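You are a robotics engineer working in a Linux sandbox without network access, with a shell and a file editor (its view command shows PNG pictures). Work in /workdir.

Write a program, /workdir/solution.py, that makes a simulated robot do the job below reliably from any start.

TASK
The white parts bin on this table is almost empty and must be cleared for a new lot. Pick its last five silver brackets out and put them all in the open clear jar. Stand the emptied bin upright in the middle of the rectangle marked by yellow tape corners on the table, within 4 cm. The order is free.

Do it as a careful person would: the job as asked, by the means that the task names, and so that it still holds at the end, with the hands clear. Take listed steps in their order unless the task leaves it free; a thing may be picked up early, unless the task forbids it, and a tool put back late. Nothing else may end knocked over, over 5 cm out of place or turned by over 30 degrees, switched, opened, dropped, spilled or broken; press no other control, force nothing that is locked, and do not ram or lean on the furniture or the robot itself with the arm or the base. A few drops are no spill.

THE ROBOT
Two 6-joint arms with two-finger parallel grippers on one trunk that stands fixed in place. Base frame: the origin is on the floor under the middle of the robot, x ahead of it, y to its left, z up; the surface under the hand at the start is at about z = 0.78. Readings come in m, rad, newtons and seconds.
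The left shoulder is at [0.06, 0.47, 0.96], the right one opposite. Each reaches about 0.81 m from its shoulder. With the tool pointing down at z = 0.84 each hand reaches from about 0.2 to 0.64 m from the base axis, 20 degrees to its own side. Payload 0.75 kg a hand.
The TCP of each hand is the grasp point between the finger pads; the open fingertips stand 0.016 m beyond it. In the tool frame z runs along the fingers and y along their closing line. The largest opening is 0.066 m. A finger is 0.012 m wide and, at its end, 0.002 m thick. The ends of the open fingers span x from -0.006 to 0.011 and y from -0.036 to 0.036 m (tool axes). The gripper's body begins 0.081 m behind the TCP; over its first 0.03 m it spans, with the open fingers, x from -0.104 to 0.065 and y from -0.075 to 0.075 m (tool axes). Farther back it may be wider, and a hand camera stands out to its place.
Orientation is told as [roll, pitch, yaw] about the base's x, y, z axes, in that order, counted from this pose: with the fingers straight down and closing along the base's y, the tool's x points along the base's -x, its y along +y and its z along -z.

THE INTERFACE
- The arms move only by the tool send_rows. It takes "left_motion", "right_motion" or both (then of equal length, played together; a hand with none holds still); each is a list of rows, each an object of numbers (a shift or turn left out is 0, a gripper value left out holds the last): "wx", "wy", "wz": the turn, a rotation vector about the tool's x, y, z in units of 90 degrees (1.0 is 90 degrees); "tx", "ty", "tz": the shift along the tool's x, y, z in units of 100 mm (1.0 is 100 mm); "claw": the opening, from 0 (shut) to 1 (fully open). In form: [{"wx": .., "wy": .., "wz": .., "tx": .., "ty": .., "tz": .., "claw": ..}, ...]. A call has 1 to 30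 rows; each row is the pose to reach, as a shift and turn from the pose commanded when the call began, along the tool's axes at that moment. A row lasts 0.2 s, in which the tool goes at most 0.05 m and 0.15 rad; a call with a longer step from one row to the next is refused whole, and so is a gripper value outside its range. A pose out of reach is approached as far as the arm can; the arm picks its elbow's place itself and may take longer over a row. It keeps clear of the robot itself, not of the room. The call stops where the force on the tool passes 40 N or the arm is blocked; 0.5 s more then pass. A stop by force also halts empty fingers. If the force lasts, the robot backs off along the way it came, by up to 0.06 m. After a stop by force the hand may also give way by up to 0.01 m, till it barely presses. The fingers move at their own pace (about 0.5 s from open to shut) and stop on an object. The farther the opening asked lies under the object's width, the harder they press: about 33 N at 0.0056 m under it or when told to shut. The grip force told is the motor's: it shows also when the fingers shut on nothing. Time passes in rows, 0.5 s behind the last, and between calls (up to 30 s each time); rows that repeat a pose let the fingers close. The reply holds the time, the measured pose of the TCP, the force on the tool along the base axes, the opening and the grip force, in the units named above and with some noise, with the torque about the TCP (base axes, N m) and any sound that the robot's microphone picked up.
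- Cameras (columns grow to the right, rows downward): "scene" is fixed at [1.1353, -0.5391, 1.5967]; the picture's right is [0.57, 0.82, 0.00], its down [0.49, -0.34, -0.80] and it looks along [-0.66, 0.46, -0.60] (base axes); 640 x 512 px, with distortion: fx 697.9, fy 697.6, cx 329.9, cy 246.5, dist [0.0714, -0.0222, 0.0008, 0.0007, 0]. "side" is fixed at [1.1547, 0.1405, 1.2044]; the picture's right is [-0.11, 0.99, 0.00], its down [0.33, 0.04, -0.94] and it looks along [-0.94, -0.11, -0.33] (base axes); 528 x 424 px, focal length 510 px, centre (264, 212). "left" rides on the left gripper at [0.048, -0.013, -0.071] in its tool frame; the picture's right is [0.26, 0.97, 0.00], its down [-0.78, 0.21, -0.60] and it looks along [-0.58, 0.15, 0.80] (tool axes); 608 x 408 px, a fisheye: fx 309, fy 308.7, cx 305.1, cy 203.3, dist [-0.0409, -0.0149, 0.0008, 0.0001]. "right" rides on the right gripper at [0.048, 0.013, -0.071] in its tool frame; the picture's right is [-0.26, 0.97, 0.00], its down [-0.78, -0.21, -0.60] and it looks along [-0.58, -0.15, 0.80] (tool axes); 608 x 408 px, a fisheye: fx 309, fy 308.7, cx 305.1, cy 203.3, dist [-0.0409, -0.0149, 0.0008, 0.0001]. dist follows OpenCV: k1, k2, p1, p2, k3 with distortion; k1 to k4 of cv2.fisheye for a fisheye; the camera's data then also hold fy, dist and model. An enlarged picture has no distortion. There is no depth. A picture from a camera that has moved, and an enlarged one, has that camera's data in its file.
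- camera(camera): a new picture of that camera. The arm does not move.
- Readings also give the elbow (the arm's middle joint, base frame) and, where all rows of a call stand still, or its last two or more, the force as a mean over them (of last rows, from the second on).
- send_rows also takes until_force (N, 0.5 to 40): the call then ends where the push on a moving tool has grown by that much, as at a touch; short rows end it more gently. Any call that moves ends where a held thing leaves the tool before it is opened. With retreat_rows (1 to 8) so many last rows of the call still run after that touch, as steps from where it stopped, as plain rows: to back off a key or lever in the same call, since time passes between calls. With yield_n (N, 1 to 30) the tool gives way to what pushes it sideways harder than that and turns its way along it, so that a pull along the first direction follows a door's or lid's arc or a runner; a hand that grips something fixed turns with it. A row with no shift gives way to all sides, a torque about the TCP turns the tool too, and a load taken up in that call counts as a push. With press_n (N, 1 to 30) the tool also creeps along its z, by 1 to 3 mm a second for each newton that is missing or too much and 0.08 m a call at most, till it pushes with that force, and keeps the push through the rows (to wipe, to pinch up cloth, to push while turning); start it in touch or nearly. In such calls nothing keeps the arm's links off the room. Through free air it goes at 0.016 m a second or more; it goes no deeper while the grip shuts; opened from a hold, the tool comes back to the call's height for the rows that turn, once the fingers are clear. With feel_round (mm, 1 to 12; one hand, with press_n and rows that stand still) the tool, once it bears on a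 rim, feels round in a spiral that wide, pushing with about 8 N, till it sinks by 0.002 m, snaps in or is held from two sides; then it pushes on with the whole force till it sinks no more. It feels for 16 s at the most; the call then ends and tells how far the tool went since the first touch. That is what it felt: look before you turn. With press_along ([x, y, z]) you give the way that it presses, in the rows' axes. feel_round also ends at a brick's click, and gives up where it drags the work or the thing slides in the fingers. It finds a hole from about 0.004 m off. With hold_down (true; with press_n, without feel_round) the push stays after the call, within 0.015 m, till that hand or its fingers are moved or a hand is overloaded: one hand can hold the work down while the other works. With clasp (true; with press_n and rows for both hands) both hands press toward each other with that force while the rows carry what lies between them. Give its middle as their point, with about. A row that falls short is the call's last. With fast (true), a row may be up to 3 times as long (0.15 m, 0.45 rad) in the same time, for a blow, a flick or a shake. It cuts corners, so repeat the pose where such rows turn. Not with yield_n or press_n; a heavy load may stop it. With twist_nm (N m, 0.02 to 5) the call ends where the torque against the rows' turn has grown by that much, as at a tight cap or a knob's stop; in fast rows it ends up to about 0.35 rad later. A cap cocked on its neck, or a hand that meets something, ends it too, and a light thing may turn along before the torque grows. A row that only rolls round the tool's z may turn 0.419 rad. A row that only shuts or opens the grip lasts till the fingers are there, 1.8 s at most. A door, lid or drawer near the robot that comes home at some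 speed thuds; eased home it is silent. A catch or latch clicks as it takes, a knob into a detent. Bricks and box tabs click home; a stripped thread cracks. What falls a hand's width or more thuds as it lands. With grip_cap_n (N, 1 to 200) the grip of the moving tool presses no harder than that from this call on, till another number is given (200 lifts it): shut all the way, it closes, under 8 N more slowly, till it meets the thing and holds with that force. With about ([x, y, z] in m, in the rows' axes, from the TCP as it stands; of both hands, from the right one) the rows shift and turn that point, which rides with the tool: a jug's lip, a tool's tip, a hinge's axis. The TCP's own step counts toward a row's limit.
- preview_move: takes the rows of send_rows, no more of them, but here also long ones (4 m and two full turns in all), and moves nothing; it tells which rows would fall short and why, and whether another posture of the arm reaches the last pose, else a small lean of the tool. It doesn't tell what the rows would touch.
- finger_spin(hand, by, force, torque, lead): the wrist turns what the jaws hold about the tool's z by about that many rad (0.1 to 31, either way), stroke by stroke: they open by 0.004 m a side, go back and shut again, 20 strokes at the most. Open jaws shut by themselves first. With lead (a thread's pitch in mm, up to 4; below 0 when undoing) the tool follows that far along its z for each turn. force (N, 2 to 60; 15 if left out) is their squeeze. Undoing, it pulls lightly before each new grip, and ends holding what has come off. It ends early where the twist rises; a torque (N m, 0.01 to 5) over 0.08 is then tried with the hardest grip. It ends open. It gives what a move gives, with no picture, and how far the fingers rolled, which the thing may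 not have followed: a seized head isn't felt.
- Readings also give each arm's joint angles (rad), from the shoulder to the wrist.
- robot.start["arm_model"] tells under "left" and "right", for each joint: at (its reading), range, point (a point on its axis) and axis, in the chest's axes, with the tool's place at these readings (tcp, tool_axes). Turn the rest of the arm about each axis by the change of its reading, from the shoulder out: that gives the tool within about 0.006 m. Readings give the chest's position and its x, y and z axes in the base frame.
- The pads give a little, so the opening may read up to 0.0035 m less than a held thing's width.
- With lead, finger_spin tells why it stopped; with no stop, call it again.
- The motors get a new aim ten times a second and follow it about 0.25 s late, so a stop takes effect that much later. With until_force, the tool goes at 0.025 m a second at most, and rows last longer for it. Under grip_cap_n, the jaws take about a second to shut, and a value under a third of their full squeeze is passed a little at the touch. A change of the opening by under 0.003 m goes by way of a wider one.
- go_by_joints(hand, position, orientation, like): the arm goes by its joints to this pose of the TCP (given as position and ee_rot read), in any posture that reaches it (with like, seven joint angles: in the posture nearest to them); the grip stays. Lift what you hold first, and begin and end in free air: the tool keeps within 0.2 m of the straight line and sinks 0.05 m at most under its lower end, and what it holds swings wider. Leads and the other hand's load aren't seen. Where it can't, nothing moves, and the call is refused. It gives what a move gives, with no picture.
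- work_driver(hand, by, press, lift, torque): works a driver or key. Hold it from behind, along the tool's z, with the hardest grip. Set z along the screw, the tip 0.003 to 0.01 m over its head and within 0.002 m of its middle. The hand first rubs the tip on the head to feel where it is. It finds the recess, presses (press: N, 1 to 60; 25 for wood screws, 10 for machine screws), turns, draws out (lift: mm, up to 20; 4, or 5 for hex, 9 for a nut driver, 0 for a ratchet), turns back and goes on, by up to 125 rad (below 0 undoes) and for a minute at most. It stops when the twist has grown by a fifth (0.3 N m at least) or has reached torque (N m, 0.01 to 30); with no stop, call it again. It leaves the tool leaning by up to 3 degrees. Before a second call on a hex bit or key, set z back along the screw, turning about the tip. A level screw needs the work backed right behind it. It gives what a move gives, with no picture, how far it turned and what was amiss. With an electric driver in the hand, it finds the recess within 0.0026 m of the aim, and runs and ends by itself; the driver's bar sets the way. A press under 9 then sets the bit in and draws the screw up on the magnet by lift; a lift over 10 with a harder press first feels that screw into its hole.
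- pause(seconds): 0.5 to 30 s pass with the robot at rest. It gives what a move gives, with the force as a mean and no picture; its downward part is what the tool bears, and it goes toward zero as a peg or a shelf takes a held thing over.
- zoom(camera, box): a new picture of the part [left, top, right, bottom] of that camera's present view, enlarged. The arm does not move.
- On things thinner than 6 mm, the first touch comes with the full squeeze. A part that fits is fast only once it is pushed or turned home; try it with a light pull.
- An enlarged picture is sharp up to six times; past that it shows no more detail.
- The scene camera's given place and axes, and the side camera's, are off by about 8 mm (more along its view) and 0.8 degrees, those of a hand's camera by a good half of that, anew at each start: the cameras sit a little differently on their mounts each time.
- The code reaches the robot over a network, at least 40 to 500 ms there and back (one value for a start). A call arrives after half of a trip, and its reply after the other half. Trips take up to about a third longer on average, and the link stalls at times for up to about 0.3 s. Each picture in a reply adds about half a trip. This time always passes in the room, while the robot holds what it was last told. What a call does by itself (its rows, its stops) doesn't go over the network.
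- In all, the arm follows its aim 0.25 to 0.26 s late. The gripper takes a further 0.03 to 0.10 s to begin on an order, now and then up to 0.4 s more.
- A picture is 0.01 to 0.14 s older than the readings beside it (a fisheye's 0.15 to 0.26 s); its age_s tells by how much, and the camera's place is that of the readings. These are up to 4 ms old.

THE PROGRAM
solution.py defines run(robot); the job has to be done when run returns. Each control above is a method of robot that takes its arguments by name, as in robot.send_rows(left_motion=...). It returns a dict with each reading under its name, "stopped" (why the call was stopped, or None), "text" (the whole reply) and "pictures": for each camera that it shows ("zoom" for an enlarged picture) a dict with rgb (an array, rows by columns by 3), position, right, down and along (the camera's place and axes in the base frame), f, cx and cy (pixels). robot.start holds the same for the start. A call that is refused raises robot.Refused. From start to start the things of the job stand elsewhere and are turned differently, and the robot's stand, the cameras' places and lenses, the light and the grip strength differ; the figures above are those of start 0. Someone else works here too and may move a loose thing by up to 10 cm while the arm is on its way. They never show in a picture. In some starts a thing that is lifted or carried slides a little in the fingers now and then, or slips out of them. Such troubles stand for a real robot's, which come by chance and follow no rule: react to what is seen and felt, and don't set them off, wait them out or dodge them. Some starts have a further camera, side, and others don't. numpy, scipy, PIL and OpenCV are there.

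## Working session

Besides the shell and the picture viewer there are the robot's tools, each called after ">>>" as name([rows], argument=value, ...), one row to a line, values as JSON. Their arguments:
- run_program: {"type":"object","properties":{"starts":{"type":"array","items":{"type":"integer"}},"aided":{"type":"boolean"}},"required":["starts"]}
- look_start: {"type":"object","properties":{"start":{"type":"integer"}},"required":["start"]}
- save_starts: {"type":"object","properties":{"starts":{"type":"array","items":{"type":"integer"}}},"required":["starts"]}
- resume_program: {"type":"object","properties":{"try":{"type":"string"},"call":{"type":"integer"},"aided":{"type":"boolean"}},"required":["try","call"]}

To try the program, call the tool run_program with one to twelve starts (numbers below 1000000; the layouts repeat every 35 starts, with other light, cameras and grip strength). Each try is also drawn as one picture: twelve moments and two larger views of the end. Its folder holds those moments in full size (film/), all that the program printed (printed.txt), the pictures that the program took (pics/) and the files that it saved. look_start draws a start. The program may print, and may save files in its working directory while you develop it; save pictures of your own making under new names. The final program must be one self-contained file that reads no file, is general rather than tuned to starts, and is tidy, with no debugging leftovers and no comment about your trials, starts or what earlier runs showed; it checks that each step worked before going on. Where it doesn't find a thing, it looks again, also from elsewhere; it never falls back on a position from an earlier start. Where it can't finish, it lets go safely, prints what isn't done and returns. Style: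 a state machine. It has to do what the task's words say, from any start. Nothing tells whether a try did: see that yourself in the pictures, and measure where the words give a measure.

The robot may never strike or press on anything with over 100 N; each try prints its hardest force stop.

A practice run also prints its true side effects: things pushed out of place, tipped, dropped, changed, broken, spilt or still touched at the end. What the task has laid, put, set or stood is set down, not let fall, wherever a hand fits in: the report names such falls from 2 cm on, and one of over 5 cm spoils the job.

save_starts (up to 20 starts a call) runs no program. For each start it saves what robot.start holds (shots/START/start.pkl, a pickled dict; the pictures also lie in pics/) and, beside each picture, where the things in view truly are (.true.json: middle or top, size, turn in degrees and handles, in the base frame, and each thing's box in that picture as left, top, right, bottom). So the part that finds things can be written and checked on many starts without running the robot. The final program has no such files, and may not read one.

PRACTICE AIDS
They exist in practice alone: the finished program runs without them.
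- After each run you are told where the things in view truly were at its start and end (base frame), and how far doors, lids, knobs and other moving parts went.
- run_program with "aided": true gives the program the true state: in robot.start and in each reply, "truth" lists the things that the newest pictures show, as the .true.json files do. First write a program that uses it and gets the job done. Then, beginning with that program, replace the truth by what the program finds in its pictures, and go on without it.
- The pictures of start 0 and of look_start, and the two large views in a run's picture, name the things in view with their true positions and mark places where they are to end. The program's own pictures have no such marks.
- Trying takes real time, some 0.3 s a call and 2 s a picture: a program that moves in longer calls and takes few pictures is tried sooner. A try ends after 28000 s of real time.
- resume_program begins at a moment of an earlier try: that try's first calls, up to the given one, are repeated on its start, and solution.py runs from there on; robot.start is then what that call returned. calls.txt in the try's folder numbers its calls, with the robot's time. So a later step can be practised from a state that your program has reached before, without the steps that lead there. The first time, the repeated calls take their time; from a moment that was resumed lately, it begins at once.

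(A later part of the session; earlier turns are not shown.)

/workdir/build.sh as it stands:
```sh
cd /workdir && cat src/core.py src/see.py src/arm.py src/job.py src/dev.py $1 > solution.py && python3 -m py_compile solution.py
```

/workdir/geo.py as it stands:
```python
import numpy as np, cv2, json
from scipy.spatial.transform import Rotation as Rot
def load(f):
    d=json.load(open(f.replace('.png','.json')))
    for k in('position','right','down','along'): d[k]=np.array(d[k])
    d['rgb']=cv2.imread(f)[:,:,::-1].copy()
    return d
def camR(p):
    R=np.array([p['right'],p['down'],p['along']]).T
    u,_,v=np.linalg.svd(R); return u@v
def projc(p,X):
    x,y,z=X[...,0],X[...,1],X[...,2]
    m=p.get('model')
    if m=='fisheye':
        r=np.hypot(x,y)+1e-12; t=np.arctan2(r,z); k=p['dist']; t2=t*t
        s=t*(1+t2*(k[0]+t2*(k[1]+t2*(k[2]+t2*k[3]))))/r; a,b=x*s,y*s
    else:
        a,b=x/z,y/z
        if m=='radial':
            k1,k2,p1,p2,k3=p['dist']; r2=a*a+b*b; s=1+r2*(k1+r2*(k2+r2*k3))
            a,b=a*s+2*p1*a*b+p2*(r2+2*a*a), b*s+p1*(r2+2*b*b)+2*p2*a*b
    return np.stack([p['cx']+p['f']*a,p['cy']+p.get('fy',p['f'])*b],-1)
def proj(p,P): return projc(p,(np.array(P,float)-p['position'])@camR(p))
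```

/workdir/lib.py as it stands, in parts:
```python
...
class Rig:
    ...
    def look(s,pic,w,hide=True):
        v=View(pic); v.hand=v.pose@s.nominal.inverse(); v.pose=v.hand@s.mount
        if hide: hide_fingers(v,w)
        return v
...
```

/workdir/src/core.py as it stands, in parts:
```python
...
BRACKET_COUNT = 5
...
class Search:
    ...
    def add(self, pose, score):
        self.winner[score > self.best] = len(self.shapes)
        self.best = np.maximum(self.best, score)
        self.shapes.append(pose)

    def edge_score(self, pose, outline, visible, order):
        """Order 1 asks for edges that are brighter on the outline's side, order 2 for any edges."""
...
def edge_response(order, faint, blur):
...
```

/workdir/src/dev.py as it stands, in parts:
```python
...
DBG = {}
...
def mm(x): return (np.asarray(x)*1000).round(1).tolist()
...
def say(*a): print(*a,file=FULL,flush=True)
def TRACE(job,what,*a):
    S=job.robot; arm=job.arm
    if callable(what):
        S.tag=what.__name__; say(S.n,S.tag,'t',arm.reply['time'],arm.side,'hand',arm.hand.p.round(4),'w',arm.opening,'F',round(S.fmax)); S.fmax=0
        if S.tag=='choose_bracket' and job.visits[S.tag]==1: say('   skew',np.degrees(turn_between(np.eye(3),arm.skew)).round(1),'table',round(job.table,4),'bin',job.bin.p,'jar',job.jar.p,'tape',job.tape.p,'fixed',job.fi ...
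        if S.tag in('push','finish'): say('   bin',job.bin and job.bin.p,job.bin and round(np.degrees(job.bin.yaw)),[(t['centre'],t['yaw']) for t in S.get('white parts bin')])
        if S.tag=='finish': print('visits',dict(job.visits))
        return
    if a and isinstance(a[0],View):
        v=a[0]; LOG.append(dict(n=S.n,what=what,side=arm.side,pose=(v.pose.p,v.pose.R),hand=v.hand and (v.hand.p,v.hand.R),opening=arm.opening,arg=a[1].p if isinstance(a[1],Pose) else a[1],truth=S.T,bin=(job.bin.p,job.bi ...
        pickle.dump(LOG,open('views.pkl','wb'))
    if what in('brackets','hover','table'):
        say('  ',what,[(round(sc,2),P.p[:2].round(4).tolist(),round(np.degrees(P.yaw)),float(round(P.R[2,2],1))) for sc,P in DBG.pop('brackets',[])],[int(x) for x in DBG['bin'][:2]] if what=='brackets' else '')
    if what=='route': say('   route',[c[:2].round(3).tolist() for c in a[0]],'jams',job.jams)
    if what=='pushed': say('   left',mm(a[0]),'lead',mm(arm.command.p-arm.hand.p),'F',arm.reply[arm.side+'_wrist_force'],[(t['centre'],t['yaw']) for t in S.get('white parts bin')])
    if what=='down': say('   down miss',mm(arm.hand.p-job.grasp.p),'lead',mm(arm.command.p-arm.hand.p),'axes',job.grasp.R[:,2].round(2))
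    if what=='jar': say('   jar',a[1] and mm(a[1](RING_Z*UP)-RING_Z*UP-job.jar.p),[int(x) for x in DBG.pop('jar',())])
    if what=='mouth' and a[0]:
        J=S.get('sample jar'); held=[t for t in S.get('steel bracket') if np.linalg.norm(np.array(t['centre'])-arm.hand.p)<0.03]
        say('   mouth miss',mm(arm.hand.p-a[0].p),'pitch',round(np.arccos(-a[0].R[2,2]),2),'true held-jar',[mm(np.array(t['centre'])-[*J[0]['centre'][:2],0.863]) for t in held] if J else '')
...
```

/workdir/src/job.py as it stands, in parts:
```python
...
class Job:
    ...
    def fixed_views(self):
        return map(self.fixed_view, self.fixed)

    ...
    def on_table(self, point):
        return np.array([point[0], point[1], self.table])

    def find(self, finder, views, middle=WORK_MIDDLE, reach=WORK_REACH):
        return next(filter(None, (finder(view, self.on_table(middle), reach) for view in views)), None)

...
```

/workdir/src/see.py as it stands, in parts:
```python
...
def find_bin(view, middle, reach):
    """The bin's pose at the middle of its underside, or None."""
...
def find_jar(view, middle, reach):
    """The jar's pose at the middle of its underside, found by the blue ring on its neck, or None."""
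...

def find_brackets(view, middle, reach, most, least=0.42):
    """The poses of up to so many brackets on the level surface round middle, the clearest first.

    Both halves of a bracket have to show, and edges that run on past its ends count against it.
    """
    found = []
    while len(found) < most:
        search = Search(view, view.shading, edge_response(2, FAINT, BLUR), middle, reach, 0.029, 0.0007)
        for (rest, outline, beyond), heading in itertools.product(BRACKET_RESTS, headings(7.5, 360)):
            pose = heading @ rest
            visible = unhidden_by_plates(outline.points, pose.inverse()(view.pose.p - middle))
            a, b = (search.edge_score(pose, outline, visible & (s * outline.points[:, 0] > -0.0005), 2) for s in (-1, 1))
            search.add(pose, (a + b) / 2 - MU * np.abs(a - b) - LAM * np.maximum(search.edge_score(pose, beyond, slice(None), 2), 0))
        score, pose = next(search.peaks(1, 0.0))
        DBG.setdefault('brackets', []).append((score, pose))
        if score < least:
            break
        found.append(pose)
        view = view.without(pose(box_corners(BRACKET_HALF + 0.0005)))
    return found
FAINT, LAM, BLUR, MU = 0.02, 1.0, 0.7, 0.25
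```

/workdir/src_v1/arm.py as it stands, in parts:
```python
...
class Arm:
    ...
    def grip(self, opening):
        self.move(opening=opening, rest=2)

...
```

```bash
cd /workdir; cat src/job.py
```

```text
# Keeping clear

def clear_of_bin(points, pose):
    local = pose.inverse()(points)
    side, z = np.abs(local[:, :2]), local[:, 2:]
    share = np.clip((z - BIN_FLOOR) / (BIN_HEIGHT - BIN_FLOOR), 0, 1)
    inside = 0.9 * (BIN_FLOOR_HALF + share * (BIN_MOUTH_HALF - BIN_FLOOR_HALF) - side).min(1)
    return np.max([inside, (side - BIN_HALF).max(1), z[:, 0] - BIN_HEIGHT], axis=0).min()


def clear_of_jar(points, pose):
    radius, z = apart(points, pose.p), points[:, 2] - pose.p[2]
    outer = np.where(z < RING_Z - 0.004, JAR_RADIUS, RING_RADIUS + 0.002)
    return np.max([radius - outer, JAR_MOUTH - radius, z - JAR_HEIGHT], axis=0).min()


def clear_of_bracket(points, pose):
    return (np.abs(pose.inverse()(points)) - BRACKET_HALF).max(1).min()


def bin_route(start, tape, jar, jams):
    """Corners of the best way for the bin past the jar, in legs that run nearly along the tape's axes."""
    begin, obstacle = tape.inverse()(start)[:2], tape.inverse()(jar)[:2]
    goal = np.array([-BIN_SHORT, 0.0])

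    def route(shifts):
        corners = list(begin + np.cumsum([(0, 0)] + [shift for shift in shifts if abs(shift.sum()) > 0.012], axis=0))
        rest = goal - corners[-1]
        limit = np.where(np.abs(rest) < np.abs(rest).max(), 0.2 * np.abs(rest).max(), np.inf)
        return np.array(corners + [corners[-1] + np.clip(rest, -limit, limit)])

    def gap(points):
        return np.linalg.norm(np.maximum(np.abs(obstacle - points) - BIN_HALF, 0), axis=-1).min()

    def cost(corners):
        total = 10 * max(0.0, apart(corners[-1], goal) - 0.006)
        for a, b in zip(corners, corners[1:]):
            x, y = b - a
            across = abs(y) > abs(x)
            total += 0.05 + apart(a, b) + 0.1 * (y > 0 if across else x < 0)
            total += 40 * max(0.0, min(JAR_RADIUS + 0.006, gap(begin)) - gap(np.linspace(a, b, 20)))
            if across:
                total += 1.5 * max(0.0, a[0] + BIN_LANE) + 20 * max(0.0, a[0] + BIN_SHORT + 0.012 * jams)
        return total

    x, y = np.eye(2)
    aheads, asides = np.r_[0, -BIN_LANE - begin[0] - np.arange(0, 0.2, 0.01)], np.arange(-10, 11) * 0.02
    routes = [route(shifts) for ahead, aside in itertools.product(aheads, np.r_[asides, -begin[1]])
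              for shifts in ((ahead * x, aside * y), (aside * y, ahead * x))]
    return [tape(np.r_[corner, 0]) for corner in min(routes, key=cost)]


# The job

class Job:
    """The state machine. Each state is a method that returns the next state."""

    def __init__(self, robot):
        self.robot = robot
        self.arm, self.idle = Arm(robot, "left"), Arm(robot, "right")
        self.fixed = {name: np.zeros(3) for name in ("scene", "side") if name in robot.start["pictures"]}
        self.table = TABLE_Z
        self.bin = self.jar = self.tape = self.lost_at = self.grasp = None
        self.jams = 0
        self.bracket, self.others, self.surface, self.leg = None, [], None, None
        self.in_jar, self.bin_empty, self.bin_placed = 0, False, False
        self.visits = collections.Counter()

    def run(self):
        state = self.prepare
        while state:
            self.visits[state.__name__] += 1
            TRACE(self, state)
            state = state() if self.visits[state.__name__] <= MOST_VISITS else self.finish

    # Looking

    def fixed_view(self, name):
        return View(self.robot.camera(camera=name)["pictures"][name]).moved(Pose(self.fixed[name]))

    def fixed_views(self):
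        return map(self.fixed_view, self.fixed)

    def hand_views(self, point, distance=0.225, opening=FULL_OPENING):
        for swing, farther in ((0, 1), (0.6, 1.1), (-0.6, 1.3)):
            pose = self.arm.viewpoint(point, distance * farther, swing)
            if pose and self.arm.travel(pose, opening):
                yield self.arm.look()

    def all_views(self, opening=FULL_OPENING):
        yield from self.fixed_views()
        for shift in ((0, 0), (-0.07, 0.1), (0.1, 0), (-0.07, -0.1)):
            yield from itertools.islice(self.hand_views(self.on_table(WORK_MIDDLE + np.r_[shift, 0]), 0.33, opening), 1)

    def on_table(self, point):
        return np.array([point[0], point[1], self.table])

    def find(self, finder, views, middle=WORK_MIDDLE, reach=WORK_REACH):
        return next(filter(None, (finder(view, self.on_table(middle), reach) for view in views)), None)

    def look_into_bin(self):
        """Views of the bin from above, each one levelled by the bin itself."""
        for view in self.hand_views(self.bin(BIN_FLOOR * UP)):
            found = find_bin(view, self.on_table(self.bin.p), 0.13)
            if not found:
                self.bin = self.find(find_bin, self.fixed_views()) or self.bin
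                continue
            levelling = turn(np.cross(found.R[:, 2], UP))
            change = turned_about(view.hand.p, levelling)
            self.arm.correct(levelling)
            self.bin = change @ found
            self.table = self.bin.p[2]
            yield view.moved(change)

    # States

    def prepare(self):
        self.idle.travel(Pose(self.idle.shoulder + [0.24, 0.14, 0.08], TOOL_DOWN))
        for x, y in ((0.33, 0.22), (0.36, 0.3), (0.3, 0.12)):
            self.arm.travel(Pose([x, y, TRAVEL_Z + 0.02], TOOL_DOWN), FULL_OPENING)
            if self.arm.calibrate():
                break
        return self.survey

    def survey(self):
        """Finds bin, jar and tape, and brings the cameras to agree by the bin."""
        self.bin = self.find(find_bin, self.all_views())
        view = self.bin and next(self.look_into_bin(), None)
        if not view:
            return self.survey if self.visits["survey"] < 3 else self.finish
        seen = {name: find_bin(self.fixed_view(name), self.bin.p, 0.05) for name in self.fixed}
        twists = [wrapped(pose.yaw - self.bin.yaw, np.pi / 2) for pose in seen.values() if pose]
        if twists:
            self.arm.correct(turn(np.mean(twists) * UP))
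            self.bin = turned_about(view.hand.p, turn(np.mean(twists) * UP)) @ self.bin
        for name, pose in seen.items():
            self.fixed[name] += self.bin.p - pose.p if pose else 0
        self.jar = self.find(find_jar, self.all_views())
        tape = self.find(find_tape, self.all_views())
        if tape:
            self.tape = Pose(tape.p, turn(wrapped(tape.yaw, np.pi / 2) * UP))
        if not (self.jar and tape):
            return self.survey if self.visits["survey"] < 3 else self.finish
        return self.choose_bracket

    def choose_bracket(self):
        empty_views = 0
        for view in self.look_into_bin():
            floor = self.bin(BIN_FLOOR * UP)
            found = find_brackets(view, floor, 0.042, BRACKET_COUNT)
            TRACE(self, 'brackets', view, floor)
            if found:
                self.bracket, self.others, self.surface = found[0], found[1:], floor[2]
                return self.approach
            empty_views += 1
            if self.in_jar >= BRACKET_COUNT:
                break
        if not empty_views:
            return self.survey
        self.bin_empty = True
        return self.search_table

    def search_table(self):
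        """Looks for brackets that slipped out of the fingers, from where they were lost outward."""
        if self.in_jar < BRACKET_COUNT:
            centre = self.on_table(self.lost_at if self.lost_at is not None else self.jar.p)
            spots = [centre + (x, y, 0) for x, y in itertools.product(np.arange(-2, 3) * 0.08, repeat=2)]
            for spot in sorted(spots, key=lambda spot: apart(spot, centre))[:13]:
                for view in itertools.islice(self.hand_views(spot), 1):
                    view = view.without(self.bin(box_corners([*BIN_HALF, BIN_HEIGHT / 2]) + BIN_HEIGHT / 2 * UP))
                    view = view.without(self.jar(np.vstack([circle(z * UP, JAR_RADIUS, 16)[0] for z in (0, RING_Z)])))
                    found = find_brackets(view, spot, 0.05, 2, 0.5)
                    TRACE(self, 'table', view, spot)
                    if found:
                        self.bracket, self.others, self.surface = found[0], found[1:], self.table
                        return self.approach
        return self.finish if self.bin_placed else self.plan_push

    def plan_grasp(self):
        """The pose and opening that take the bracket across its middle with most room for the hand."""
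        bracket, best, lowest = self.bracket, None, np.inf
        across = 0.009 if abs(bracket.R[2, 1]) > 0.5 else 0.014
        for flip, pitch, roll, gap in itertools.product((0, np.pi), (-0.15, 0, 0.1, 0.2, 0.3, 0.45, 0.6),
                                                        (0, -0.12, 0.12, -0.25, 0.25), (0.009, 0.006)):
            axes, points = leaning(bracket.yaw + flip, pitch, roll), hand_points(across + gap)
            height = self.surface + 0.001 - (points @ axes[2]).min()
            for along, aside in itertools.product((0, -0.005, 0.005), (0, -0.0015, 0.0015)):
                pose = Pose(bracket.p + turn(bracket.yaw * UP) @ [along, aside, 0], axes).at_height(height)
                cost = (self.arm.strain(pose.at_height(TRAVEL_Z - 0.03)) + 2 * roll ** 2
                        + 30 * (abs(along) + 0.009 - gap) + 60 * abs(aside))
                if cost < lowest:
                    placed = pose(points)
                    room = min(clear_of_bin(placed, self.bin), clear_of_jar(placed, self.jar),
                               *(clear_of_bracket(placed, other) + 0.001 for other in self.others))
                    cost += 100 * max(0.0, 0.003 - room)
                    if cost < lowest:
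                        best, lowest = (pose, across + gap), cost
        return best

    def approach(self):
        """Hovers just over the bracket and measures it once more from there."""
        plan = self.plan_grasp()
        if not plan:
            return self.choose_bracket
        pose, opening = plan
        if not self.arm.travel(pose + 0.04 * UP, opening):
            return self.choose_bracket
        view, spot = self.arm.look(), np.r_[self.bracket.p[:2], self.surface]
        found = find_brackets(view, spot, 0.007, 1)
        TRACE(self, 'hover', view, spot)
        if not found or abs(wrapped(found[0].yaw - self.bracket.yaw, np.pi)) > 0.3:
            return self.choose_bracket
        self.grasp = pose + (found[0].p - self.bracket.p) * [1, 1, 0]
        return self.pick

    def pick(self):
        arm = self.arm
        if not (arm.settle(self.grasp + 0.014 * UP, 0.002, 3) and arm.settle(self.grasp, 0.0012, 3)):
            return self.choose_bracket
        TRACE(self, 'down')
        if arm.hand.p[2] > self.grasp.p[2] + 0.005:
            return self.choose_bracket
        arm.grip(0)
        if not arm.holds:
            arm.grip(0.02)
            return self.choose_bracket
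        arm.rise(step=0.02)
        return self.carry if arm.holds else self.choose_bracket

    def plan_release(self):
        """The pose that has the fingertips in the jar's mouth, or None where the jar is out of reach."""
        heading = self.arm.bearing(self.jar.p)
        mouth = self.jar(JAR_HEIGHT * UP)
        axes = min((leaning(heading, pitch) for pitch in np.arange(0.1, 0.8, 0.04)),
                   key=lambda axes: self.arm.strain(Pose(mouth + 0.02 * UP, axes)))
        if self.arm.strain(Pose(mouth + 0.02 * UP, axes)) == np.inf:
            return None
        return Pose(mouth + 0.007 * axes[:, 2] * [1, 1, 0] - 0.008 * UP, axes)

    def carry(self):
        """Brings the bracket over the jar and measures the jar's mouth from there."""
        arm, pose = self.arm, self.plan_release()
        if not pose:
            return self.finish
        hover = pose + 0.032 * UP
        arrived = arm.settle(hover, 0.003, 2) if apart(arm.hand.p, hover.p) < 0.03 else arm.travel(hover)
        if not arm.holds:
            self.lost_at = arm.hand.p
            return self.choose_bracket
        if not arrived:
            return self.carry
        view = arm.look()
        found = find_jar(view, self.on_table(self.jar.p), 0.03)
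        TRACE(self, 'jar', view, found)
        if not found:
            self.jar = self.find(find_jar, self.all_views(None)) or self.jar
            return self.carry if arm.holds else self.choose_bracket
        self.jar = Pose(found(RING_Z * UP) - RING_Z * UP)
        return self.release if apart(self.jar.p, arm.hand.p) < 0.018 else self.carry

    def release(self):
        arm, pose = self.arm, self.plan_release()
        arrived = pose and arm.settle(pose + 0.02 * UP, 0.003, 2) and arm.settle(pose, 0.003, 2)
        TRACE(self, 'mouth', pose)
        if arm.holds and (not arrived or apart(arm.hand.p, pose.p) > 0.006):
            arm.rise()
            return self.carry
        arm.grip(arm.opening + 0.007)
        self.in_jar += 1
        arm.withdraw(0.004 * turn(arm.bearing(arm.hand.p) * UP)[:, 0])
        return self.choose_bracket

    def plan_leg(self, begin, finish):
        """Where the fingertips start and end to slide the bin from begin to finish, and their opening.

        They push on its outside to move it ahead or to the right, and else draw it from the inside.
        """
        shift = (finish - begin) @ self.tape.R
        axis = np.abs(shift).argmax()
        way, heading = np.sign(shift[axis]) * self.tape.R[:, axis], self.tape.yaw - axis * np.pi / 2
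        span = np.abs(way @ self.bin.R)[:2]
        if way @ turn(heading * UP)[:, 0] > 0:
            openings, height = (FULL_OPENING, 0.04), 0.032
            start, end = begin - way * (span @ BIN_HALF + 0.022), finish - way * (BIN_HALF[span.argmax()] + 0.004)
        else:
            openings, height = (0.04,), BIN_FLOOR + 0.012
            start, end = begin, finish + way * (BIN_FLOOR_HALF[span.argmax()] - 0.006)
        start, end = self.on_table(start) + height * UP, self.on_table(end) + height * UP
        best, lowest = None, np.inf
        for opening, pitch, roll in itertools.product(openings, (0.28, 0.42, 0.55, 0.7), np.arange(-6, 7) * 0.075):
            poses = [Pose(point, leaning(heading, pitch, roll)) for point in np.linspace(start, end, 6)]
            room = min(clear_of_jar(pose(hand_points(opening)), self.jar) for pose in poses)
            cost = (max(self.arm.strain(pose + 0.03 * UP) for pose in poses) + 100 * max(0.0, 0.008 - room)
                    + 20 * (FULL_OPENING - opening) + 2 * max(0.0, 0.42 - pitch))
            if cost < lowest and room > 0.002:
                best, lowest = (poses[0], poses[-1], opening), cost
        return best

    def plan_push(self):
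        """Looks where the bin stands, and plans the next leg of its way."""
        self.arm.rise()
        found = self.find(find_bin, self.all_views())
        if not found:
            return self.finish
        self.bin = found
        self.bin_placed = apart(self.bin.p, self.tape.p) < BIN_ALLOWED - 0.005
        if apart(self.bin.p, self.tape.p) < BIN_NEAR or self.jams > 2 or (self.jams and self.bin_placed):
            return self.finish
        self.jar = self.find(find_jar, self.fixed_views()) or self.jar
        route = bin_route(self.bin.p, self.tape, self.jar.p, self.jams)
        TRACE(self, 'route', route)
        self.leg = self.plan_leg(*route[:2])
        return self.push if self.leg else self.finish

    def push(self):
        """Sets two fingertips against one wall of the bin and slides it one leg."""
        arm, (start, end, opening) = self.arm, self.leg
        way = unit(end.p - start.p)
        if not arm.travel(start.at_height(self.table + BIN_HEIGHT + 0.03), opening):
            return self.plan_push
        found = self.find(find_bin, self.fixed_views(), self.bin.p, 0.03) or find_bin(arm.look(), self.on_table(self.bin.p), 0.03)
        if not found or apart(found.p, self.bin.p) > 0.01 or not arm.settle(start, 0.004, 2):
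            return self.plan_push
        left = (end.p - arm.hand.p) @ way
        while left > 0.003:
            free = arm.settle(end + -way * max(0.0, left - 0.04), 0.0, 1, step=0.008)
            before, left = left, (end.p - arm.hand.p) @ way
            TRACE(self, 'pushed', left)
            if not free or before - left < 0.3 * min(before, 0.04):
                self.jams += left > 0.01
                break
        arm.withdraw(-0.03 * way)
        return self.plan_push

    def finish(self):
        self.arm.rise()
        if self.in_jar < BRACKET_COUNT or not self.bin_empty:
            print(f"Not done: {self.in_jar} of {BRACKET_COUNT} brackets are known to be in the jar.")
        if not self.bin_placed:
            print("Not done: the bin is not known to stand between the tape marks.")
        return None


def run(robot):
    Job(robot).run()
```

```bash
cd /workdir; cat lib.py; echo ------; cat t9.py; echo -----; cat hook_data.py; cat mont.py; ls runs; ls runs/017_start24 runs/017_start24/film; cat runs/017_start24/trace.txt | head -120
```

```text
import pickle, json, glob, sys, time
DBG={}
for f in ('core','see'): exec(open(f'/workdir/src/{f}.py').read())
np.set_printoptions(suppress=True,linewidth=200,precision=4)
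import geo, mont
def start(n): return pickle.load(open(f'/workdir/shots/{n}/start.pkl','rb'))
def truth(n):
    T={}
    for f in glob.glob(f'/workdir/shots/{n}/pics/*.true.json'):
        for t in json.load(open(f))['things']: T[t['name']]=t
    return T
def top(view,mid,half,cell,z=0,image=None):
    n=int(half/cell); g=np.mgrid[-n:n+1,-n:n+1,0:1][...,0].transpose(1,2,0)*cell+mid+[0,0,z]
    return cv2.remap(view.rgb[:,:,::-1].copy() if image is None else image,view.project(g).astype(np.float32),None,cv2.INTER_CUBIC)
def hand_of(reply,side):
    return Pose(reply[side+'_position'],Rotation.from_euler('xyz',reply[side+'_ee_rot']).as_matrix()@TOOL_DOWN)@Pose(TIP)
class Rig:
    def __init__(s,n,calib=None,side='left'):
        st=start(n); v=View(st['pictures'][side]); s.nominal=hand_of(st,side).inverse()@v.pose; s.mount=s.nominal
        v=s.look(geo.load(calib) if calib else st['pictures'][side],0.066,False); f=find_fingers(v,0.066); s.ok=f is not None
        if s.ok: s.mount=f.inverse()@v.pose
    def look(s,pic,w,hide=True):
        v=View(pic); v.hand=v.pose@s.nominal.inverse(); v.pose=v.hand@s.mount
        if hide: hide_fingers(v,w)
        return v
def draw_br(v,mid,half,found,cell=0.00035,thr=0.2):
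    im=top(v,mid,half,cell,0.004); im=(255*(im.clip(0,255)/255)**0.7).astype('uint8'); n=int(half/cell)
    for sc,P in found:
        if sc<thr: continue
        side=abs(P.R[2,1])>0.5; o=bracket_outlines(side)[0]; pts=P(o.points[unhidden_by_plates(o.points,P.inverse()(v.pose.p))])
        e=v.pose.p; pts=pts+(e-pts)*((mid[2]+0.004-pts[:,2:])/(e[2]-pts[:,2:]))
        col=(255,0,255) if side else (0,255,0) if P.R[2,2]>0.99 else (0,200,255)
        for q in (pts-mid)/cell+n: cv2.circle(im,(int(round(q[1])),int(round(q[0]))),1,col,-1)
        q=(P.p-mid)/cell+n; cv2.putText(im,f'{sc*100:.0f}',(int(q[1])-10,int(q[0])+5),0,0.45,(0,0,255),1)
    return im

import os
def picmap(run):
    calls=[int(l.split()[0]) for l in open(run+'/calls.txt') if l.split()[-1]=='camera']
    pics=sorted((f for f in glob.glob(run+'/pics/*.png') if not os.path.basename(f).startswith('000')),key=lambda f:int(os.path.basename(f).split('_')[0]))
    return dict(zip(calls[-len(pics):],pics)),len(calls),len(pics)
def logged(run,whats=None):
    if not os.path.exists(run+'/views.pkl'): return
    M,_,_=picmap(run)
    for e in pickle.load(open(run+'/views.pkl','rb')):
        if whats and e['what'] not in whats: continue
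        ks=[k for k in M if k<=e['n']]
        f=M[max(ks)]
        v=View(geo.load(f)); v.pose=Pose(*e['pose'])
        if e['hand']: v.hand=Pose(*e['hand']); hide_fingers(v,e['opening'])
        e['file']=f
        yield v,e
------
import lib
from lib import *
from multiprocessing import Pool
lib.FAINT,lib.LAM,lib.BLUR,lib.MU=map(float,sys.argv[1:5])
def masked(v,e):
    B,J=Pose(*e['bin']),Pose(e['jar'])
    v=v.without(B(box_corners([*BIN_HALF+0.003, BIN_HEIGHT / 2]) + BIN_HEIGHT / 2 * UP))
    blue=(v.rgb[...,2]-v.rgb[...,0])/(v.rgb.mean(2)+40)>0.4
    v.clear=v.clear*(1-cv2.dilate(blue.astype(np.uint8),np.ones((11,11),np.uint8)))
    return v.without(J(np.vstack([circle(z * UP, JAR_RADIUS, 16)[0] for z in (0, RING_Z)])))
def work(a):
    run,what,pick=a; out=[]
    L=list(logged(run,(what,)))
    for i,(v,e) in enumerate(L):
        if pick and i not in pick: continue
        B=[t for t in e['truth'] if t['name']=='white parts bin']
        off=(e['bin'][0]-B[0]['centre'])*[1,1,0] if B else np.zeros(3)
        T=[(np.array(t['centre'])+off,t) for t in e['truth'] if t['name']=='steel bracket']
        reach={'brackets':0.042,'hover':0.007,'sweep':0.07}[what]
        if what=='sweep': v=masked(v,e)
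        T=[(c,t) for c,t in T if np.abs((c-e['arg'])[:2]).max()<reach+0.008 and abs(c[2]-e['arg'][2])<0.025]
        DBG.pop('brackets',None); find_brackets(v,e['arg'],reach,1 if what=='hover' else len(T)+1,0.2)
        for sc,P in DBG['brackets']:
            d,c,t=min([(apart(P.p,c),c,t) for c,t in T],key=lambda x:x[0],default=(1,0,0))
            ok=d<(0.012 if what=='sweep' else 0.006) and abs(wrapped(P.yaw-np.radians(t['yaw']),np.pi))<0.35
            out.append((run[5:],what,i,'T' if ok else 'near' if d<0.02 else 'F',round(sc,2),'side' if abs(P.R[2,1])>.5 else 'flat',t['tilt'] if t and d<0.02 else None,P.p[:2].round(3).tolist()))
    return out
if __name__=='__main__':
    jobs=[(f'runs/016_start{n}','sweep',None) for n in range(18,24)]+[(f'runs/016_start{n}','brackets',(2,3,5,6,7,8)) for n in range(18,24)]+[(f'runs/015_start{n}','brackets',(4,5,6,7)) for n in (10,11,13,14,15,16,17)]+[(f'runs/015_start{n}','hover',None) for n in (10,11,13,14,15,16,17)]+[(f'runs/016_start{n}','hover',None) for n in range(18,24)]
    with Pool(2) as p: R=sum(p.map(work,jobs,1),[])
    pickle.dump(R,open('v/R.pkl','wb'))
    for what in('brackets','hover','sweep'):
        for k in('T','near','F'):
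            for m in('flat','side'):
                s=sorted(int(r[4]*100) for r in R if r[1]==what and r[3]==k and r[5]==m)
                if s: print(what,k,m,len(s),s[:14] if k=='T' else s[-12:], 'median',s[len(s)//2])
-----
def HOOK(job):
    S=job.robot; rng=np.random.default_rng(int(abs(S.start['left_position'][0])*1e4)); job.drops=0
    def carry():
        arm=job.arm; pose=job.plan_release()+0.032*UP; a=arm.command; k=job.drops; job.drops+=1
        ch=np.r_[pose.p-a.p,turn_between(a.R,pose.R)]
        u=rng.uniform(0.35,0.8) if k else 0.0
        extra=np.zeros(3)
        if k==3: extra=np.array([rng.uniform(0.08,0.12),0,0])
        if k==4: extra=np.array([rng.uniform(-0.08,-0.05),0,0])
        arm.move(a.nudged(ch*u).at_height(TRAVEL_Z)+extra); arm.grip(0.03); arm.move(rest=3)
        return job.choose_bracket if job.drops<6 else job.search_table
    def search_table():
        S.tag='quiet'
        S.pause(seconds=0.5)
        for v in job.fixed_views(): TRACE(job,'fixed',v,WORK_MIDDLE)
        for side in (0,1):
            if side:
                job.arm,job.idle=job.idle,job.arm
                job.idle.travel(Pose([0.3,0.33,1.04],TOOL_DOWN)); job.arm.travel(Pose([0.33,-0.22,TRAVEL_Z+0.02],TOOL_DOWN),FULL_OPENING); job.arm.calibrate()
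            for v in job.look_into_bin(): TRACE(job,'bin',v,job.bin(BIN_FLOOR*UP)); break
            for dx,dy in ((0,0.06),(-0.07,0.03),(0.1,0.04)) if not side else ((0,0.06),(0.08,-0.03),(-0.07,-0.05)):
                spot=job.on_table(job.jar.p+[dx,dy,0])
                for v in itertools.islice(job.hand_views(spot),1): TRACE(job,'sweep',v,spot)
        return job.finish
    carry.__name__='carry'; search_table.__name__='search_table'
    job.carry=carry; job.search_table=search_table
import sys,cv2,numpy as np
def mont(ims,cols,labels=None,size=None):
    if size is None: size=(ims[0].shape[1],ims[0].shape[0])
    ims=[cv2.resize(i,size,interpolation=cv2.INTER_AREA if i.shape[1]>size[0] else cv2.INTER_CUBIC) for i in ims]
    if labels:
        for i,l in zip(ims,labels): cv2.putText(i,str(l),(4,16),0,0.55,(0,0,255),2)
    while len(ims)%cols: ims.append(np.zeros_like(ims[0]))
    return np.vstack([np.hstack(ims[i:i+cols]) for i in range(0,len(ims),cols)])
if __name__=='__main__':
    out=sys.argv[1]; cols=int(sys.argv[2]); w=int(sys.argv[3]); fs=sys.argv[4:]
    ims=[cv2.imread(f) for f in fs]
    h=int(ims[0].shape[0]*w/ims[0].shape[1])
    cv2.imwrite(out,mont(ims,cols,[f.replace('/pics','').replace('.png','')[-24:] for f in fs],(w,h)))
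003_start1
004_start0
005_start0
005_start1
005_start32
006_start0
007_start3
008_start0
009_start1
010_start2
011_start2
012_start2
013_start4
013_start5
013_start6
013_start7
013_start8
013_start9
014_start9
015_start10
015_start11
015_start12
015_start13
015_start14
015_start15
015_start16
015_start17
016_start18
016_start19
016_start20
016_start21
016_start22
016_start23
017_start24
017_start25
017_start26
017_start27
017_start28
017_start29
017_start30
017_start31
runs/017_start24:
calls.txt
film
film.png
pics
printed.txt
solution.py
trace.txt
views.pkl

runs/017_start24/film:
00_0s.png
01_10s.png
02_29s.png
03_51s.png
04_66s.png
05_91s.png
06_110s.png
07_140s.png
08_150s.png
09_167s.png
10_183s.png
11_197s.png
0 prepare t 0.0 left hand [0.3564 0.2143 1.0339] w 0.0661 F 0
3 survey t 4.4 left hand [0.3308 0.2206 0.9375] w 0.0661 F 19
10 choose_bracket t 8.0 left hand [0.3871 0.0656 0.9368] w 0.0661 F 24
   skew [-1.3  1.  -0.1] table 0.7794 bin [0.4216 0.0495 0.7794] jar [ 0.4066 -0.0917  0.779 ] tape [ 0.578  -0.03    0.7794] fixed {'scene': array([0.0008, 0.0031, 0.0079]), 'side': array([ 0.0038,  0.0098, -0.0012])} calib True [-3.9, -3.6, -2.5]
   brackets [(0.8, [0.3982, 0.0755], 0, 1.0), (0.76, [0.3982, 0.0482], 0, 1.0), (0.74, [0.3982, 0.0216], 0, 1.0), (0.72, [0.4423, 0.0664], 0, 1.0), (0.71, [0.4423, 0.0307], 0, 1.0)] [142, 149]
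12 approach t 12.4 left hand [0.4043 0.081  0.9335] w 0.0661 F 15
   hover [(0.74, [0.3989, 0.0762], 0, 1.0)] 
14 pick t 17.7 left hand [0.401  0.0732 0.8676] w 0.0233 F 8
   down miss [-0.7, 0.3, 0.6] lead [-2.5, 2.3, -8.0] axes [ 0.  0. -1.]
20 carry t 25.4 left hand [0.3943 0.0814 0.9096] w 0.0139 F 15
   jar [-5.5, -2.8, 0.4] [55, 55]
22 release t 28.6 left hand [ 0.4119 -0.0963  0.8939] w 0.0139 F 9
   mouth miss [-0.0, 0.4, -0.3] pitch 0.54 true held-jar 
28 choose_bracket t 36.9 left hand [ 0.4045 -0.0992  0.9126] w 0.0208 F 23
   brackets [(0.77, [0.3977, 0.0486], 0, 1.0), (0.75, [0.3977, 0.022], 0, 1.0), (0.7, [0.4418, 0.0304], 0, 1.0), (0.68, [0.4418, 0.0668], 0, 1.0), (0.35, [0.3956, 0.0906], -180, 0.0)] [140, 148]
30 approach t 39.4 left hand [0.4044 0.079  0.9256] w 0.0657 F 27
   hover [(0.7, [0.3991, 0.0486], 0, 1.0)] 
32 pick t 44.8 left hand [0.4002 0.0478 0.8664] w 0.0228 F 9
   down miss [-0.3, 0.2, 0.3] lead [-3.6, 1.7, -8.4] axes [ 0.1  0.  -1. ]
38 carry t 52.7 left hand [0.3948 0.0525 0.9079] w 0.0137 F 10
   jar [-0.4, -0.5, 0.3] [58, 61]
40 release t 56.0 left hand [ 0.4051 -0.0973  0.8935] w 0.0137 F 8
   mouth miss [0.1, -0.6, 2.8] pitch 0.54 true held-jar 
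46 choose_bracket t 63.7 left hand [ 0.4038 -0.0987  0.9093] w 0.021 F 22
   brackets [(0.73, [0.3981, 0.0212], 0, 1.0), (0.73, [0.4422, 0.0303], 0, 1.0), (0.69, [0.4415, 0.0667], 0, 1.0), (0.36, [0.3953, 0.0905], 0, 0.0)] [142, 149]
48 approach t 66.2 left hand [0.4033 0.079  0.9253] w 0.0657 F 26
   hover [(0.71, [0.3988, 0.0219], 0, 1.0)] 
50 pick t 70.9 left hand [0.4006 0.0208 0.8689] w 0.0227 F 8
   down miss [-0.8, 0.2, -0.2] lead [-2.0, 2.7, -8.2] axes [ 0.1  -0.12 -0.99]
56 carry t 78.8 left hand [0.3942 0.0266 0.9081] w 0.0139 F 9
   jar [0.4, 0.2, -0.2] [59, 59]
58 release t 82.1 left hand [ 0.406  -0.0977  0.8933] w 0.0139 F 8
   mouth miss [-0.7, 0.3, -2.2] pitch 0.54 true held-jar 
65 choose_bracket t 90.5 left hand [ 0.403  -0.0983  0.908 ] w 0.0208 F 22
   brackets [(0.71, [0.4423, 0.0304], 0, 1.0), (0.7, [0.4423, 0.0668], 0, 1.0), (0.32, [0.4584, 0.0794], -90, 0.0)] [140, 149]
67 approach t 93.0 left hand [0.4027 0.0786 0.9276] w 0.0658 F 26
   hover [(0.72, [0.4423, 0.0304], 0, 1.0)] 
69 pick t 97.5 left hand [0.4438 0.0303 0.8717] w 0.0228 F 9
   down miss [-0.4, -0.1, -0.2] lead [-3.5, 1.7, -7.7] axes [ 0.2  -0.12 -0.97]
75 carry t 105.2 left hand [0.438  0.0338 0.9044] w 0.014 F 20
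   jar [-1.2, -0.3, 0.3] [56, 59]
77 release t 108.6 left hand [ 0.4051 -0.0975  0.8933] w 0.0139 F 9
   mouth miss [-0.6, -0.6, 0.0] pitch 0.54 true held-jar 
84 choose_bracket t 117.8 left hand [ 0.4033 -0.1004  0.9142] w 0.021 F 24
   brackets [(0.69, [0.4412, 0.0666], 0, 1.0), (0.34, [0.423, 0.0064], -180, 0.0)] [144, 149]
86 approach t 120.3 left hand [0.4032 0.0797 0.9281] w 0.0657 F 26
   hover [(0.68, [0.4433, 0.0666], 0, 1.0)] 
88 pick t 124.7 left hand [0.4425 0.0662 0.87  ] w 0.0228 F 8
   down miss [-0.0, -0.1, 0.6] lead [-0.2, 3.4, -8.6] axes [ 0.2   0.   -0.98]
94 carry t 132.6 left hand [0.4407 0.0717 0.9063] w 0.0138 F 9
   jar [0.1, -0.5, -0.1] [57, 61]
96 release t 135.9 left hand [ 0.4036 -0.0982  0.8937] w 0.0138 F 8
   mouth miss [-1.0, -0.4, 0.2] pitch 0.54 true held-jar 
103 choose_bracket t 145.1 left hand [ 0.4037 -0.1008  0.9144] w 0.0209 F 20
   brackets [(0.33, [0.4584, 0.0692], -90, 0.0)] [148, 148]
105 search_table t 147.6 left hand [0.402  0.0796 0.9264] w 0.066 F 26
105 plan_push t 147.6 left hand [0.402  0.0796 0.9264] w 0.066 F 0
   route [[0.418, 0.051], [0.552, 0.051], [0.568, -0.03]] jams 0
107 push t 147.6 left hand [0.402  0.0796 0.9264] w 0.066 F 0
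   bin [0.4176 0.0506 0.7732] 0 []
   left 118.1 lead [3.2, 0.3, -2.8] F [-10.6, 14.4, 2.7] []
   left 78.7 lead [3.7, 1.2, -2.4] F [-12.6, 16.5, 2.5] []
   left 38.4 lead [3.5, 1.6, -3.8] F [-14.6, 17.2, 1.6] []
   left 1.2 lead [4.7, 2.8, -2.5] F [-18.1, 18.7, 2.4] []
116 plan_push t 165.9 left hand [0.4546 0.0527 0.9062] w 0.066 F 26
   route [[0.549, 0.051], [0.565, -0.03]] jams 0
118 push t 165.9 left hand [0.4546 0.0527 0.9062] w 0.066 F 0
   bin [0.5486 0.0509 0.7712] 0 []
   left 69.6 lead [-1.5, -5.3, -2.3] F [-17.8, 13.9, 2.3] []
   left 28.8 lead [-1.0, -4.4, -3.0] F [-19.1, 17.2, 2.2] []
   left 0.5 lead [-2.1, -5.1, -2.6] F [-21.4, 19.4, 2.3] []
127 plan_push t 182.6 left hand [0.5572 0.068  0.9026] w 0.066 F 29
   route [[0.551, -0.027], [0.568, -0.03]] jams 0
129 push t 182.6 left hand [0.5572 0.068  0.9026] w 0.066 F 0
   bin [ 0.5512 -0.0274  0.7707] 0 []
   left 7.5 lead [4.5, 2.5, -2.5] F [-19.3, 19.2, 2.9] []
   left 0.7 lead [5.3, 3.4, -2.1] F [-19.4, 20.7, 2.0] []
136 plan_push t 196.2 left hand [ 0.4732 -0.0249  0.9022] w 0.066 F 28
137 finish t 196.2 left hand [ 0.4732 -0.0249  0.9022] w 0.066 F 0
   bin [ 0.5676 -0.0274  0.7716] 0 []
```

View /workdir/start0/pics/000_scene.png

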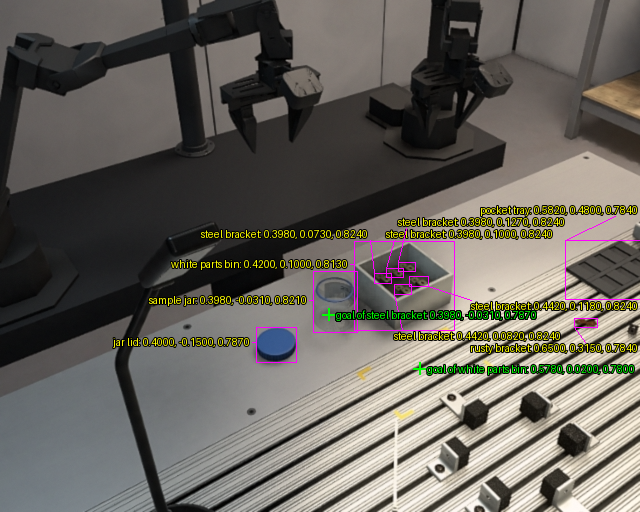

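```bash
cd /workdir; python3 - <<'E'
import re
s=open('src/see.py').read()
s=s.replace("edge_response(2, FAINT, BLUR)","edge_response(2, 0.04, 0.7)")
s=s.replace("""            search.add(pose, (a + b) / 2 - MU * np.abs(a - b) - LAM * np.maximum(search.edge_score(pose, beyond, slice(None), 2), 0))
""","""            runs_on = np.maximum(search.edge_score(pose, beyond, slice(None), 2), 0)
            search.add(pose, (a + b) / 2 - 0.3 * np.abs(a - b) - runs_on)
""")
s=s.replace("FAINT, LAM, BLUR, MU = 0.02, 1.0, 0.7, 0.25\n","").replace("FAINT, LAM, BLUR, MU = 0.02, 1.0, 0.7, 0.25","")
s=s.replace("most, least=0.42):","most, least):")
open('src/see.py','w').write(s)
s=open('src/job.py').read()
s=s.replace("find_brackets(view, floor, 0.042, BRACKET_COUNT)","find_brackets(view, floor, 0.042, BRACKET_COUNT, 0.26 if self.in_jar < BRACKET_COUNT else 0.35)")
s=s.replace("find_brackets(view, spot, 0.007, 1)","find_brackets(view, spot, 0.007, 1, 0.33)")
s=s.replace("find_brackets(view, spot, 0.05, 2, 0.5)","find_brackets(view, spot, 0.05, 2, 0.35)")
s=s.replace("""        arm.grip(arm.opening + 0.007)
""","""        view = arm.look(); TRACE(self, 'jar', view, find_jar(view, self.on_table(self.jar.p), 0.02))
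        arm.grip(arm.opening + 0.005)
""")
s=s.replace("""        found = self.find(find_bin, self.fixed_views(), self.bin.p, 0.03) or""","""        view = arm.look(); TRACE(self, 'handbin', view, find_bin(view, self.on_table(self.bin.p), 0.03))
        found = self.find(find_bin, self.fixed_views(), self.bin.p, 0.03) or""")
open('src/job.py','w').write(s)
s=open('src/dev.py').read()
s=s.replace("    if what=='route':","    if what=='handbin': say('   handbin',a[1] and mm(a[1].p-job.bin.p),[int(x) for x in DBG.pop('bin',())[:2]])\n    if what=='route':")
open('src/dev.py','w').write(s)
E
tail -3 src/see.py; sh build.sh; echo built
```

```text
        found.append(pose)
        view = view.without(pose(box_corners(BRACKET_HALF + 0.0005)))
    return found
built
```

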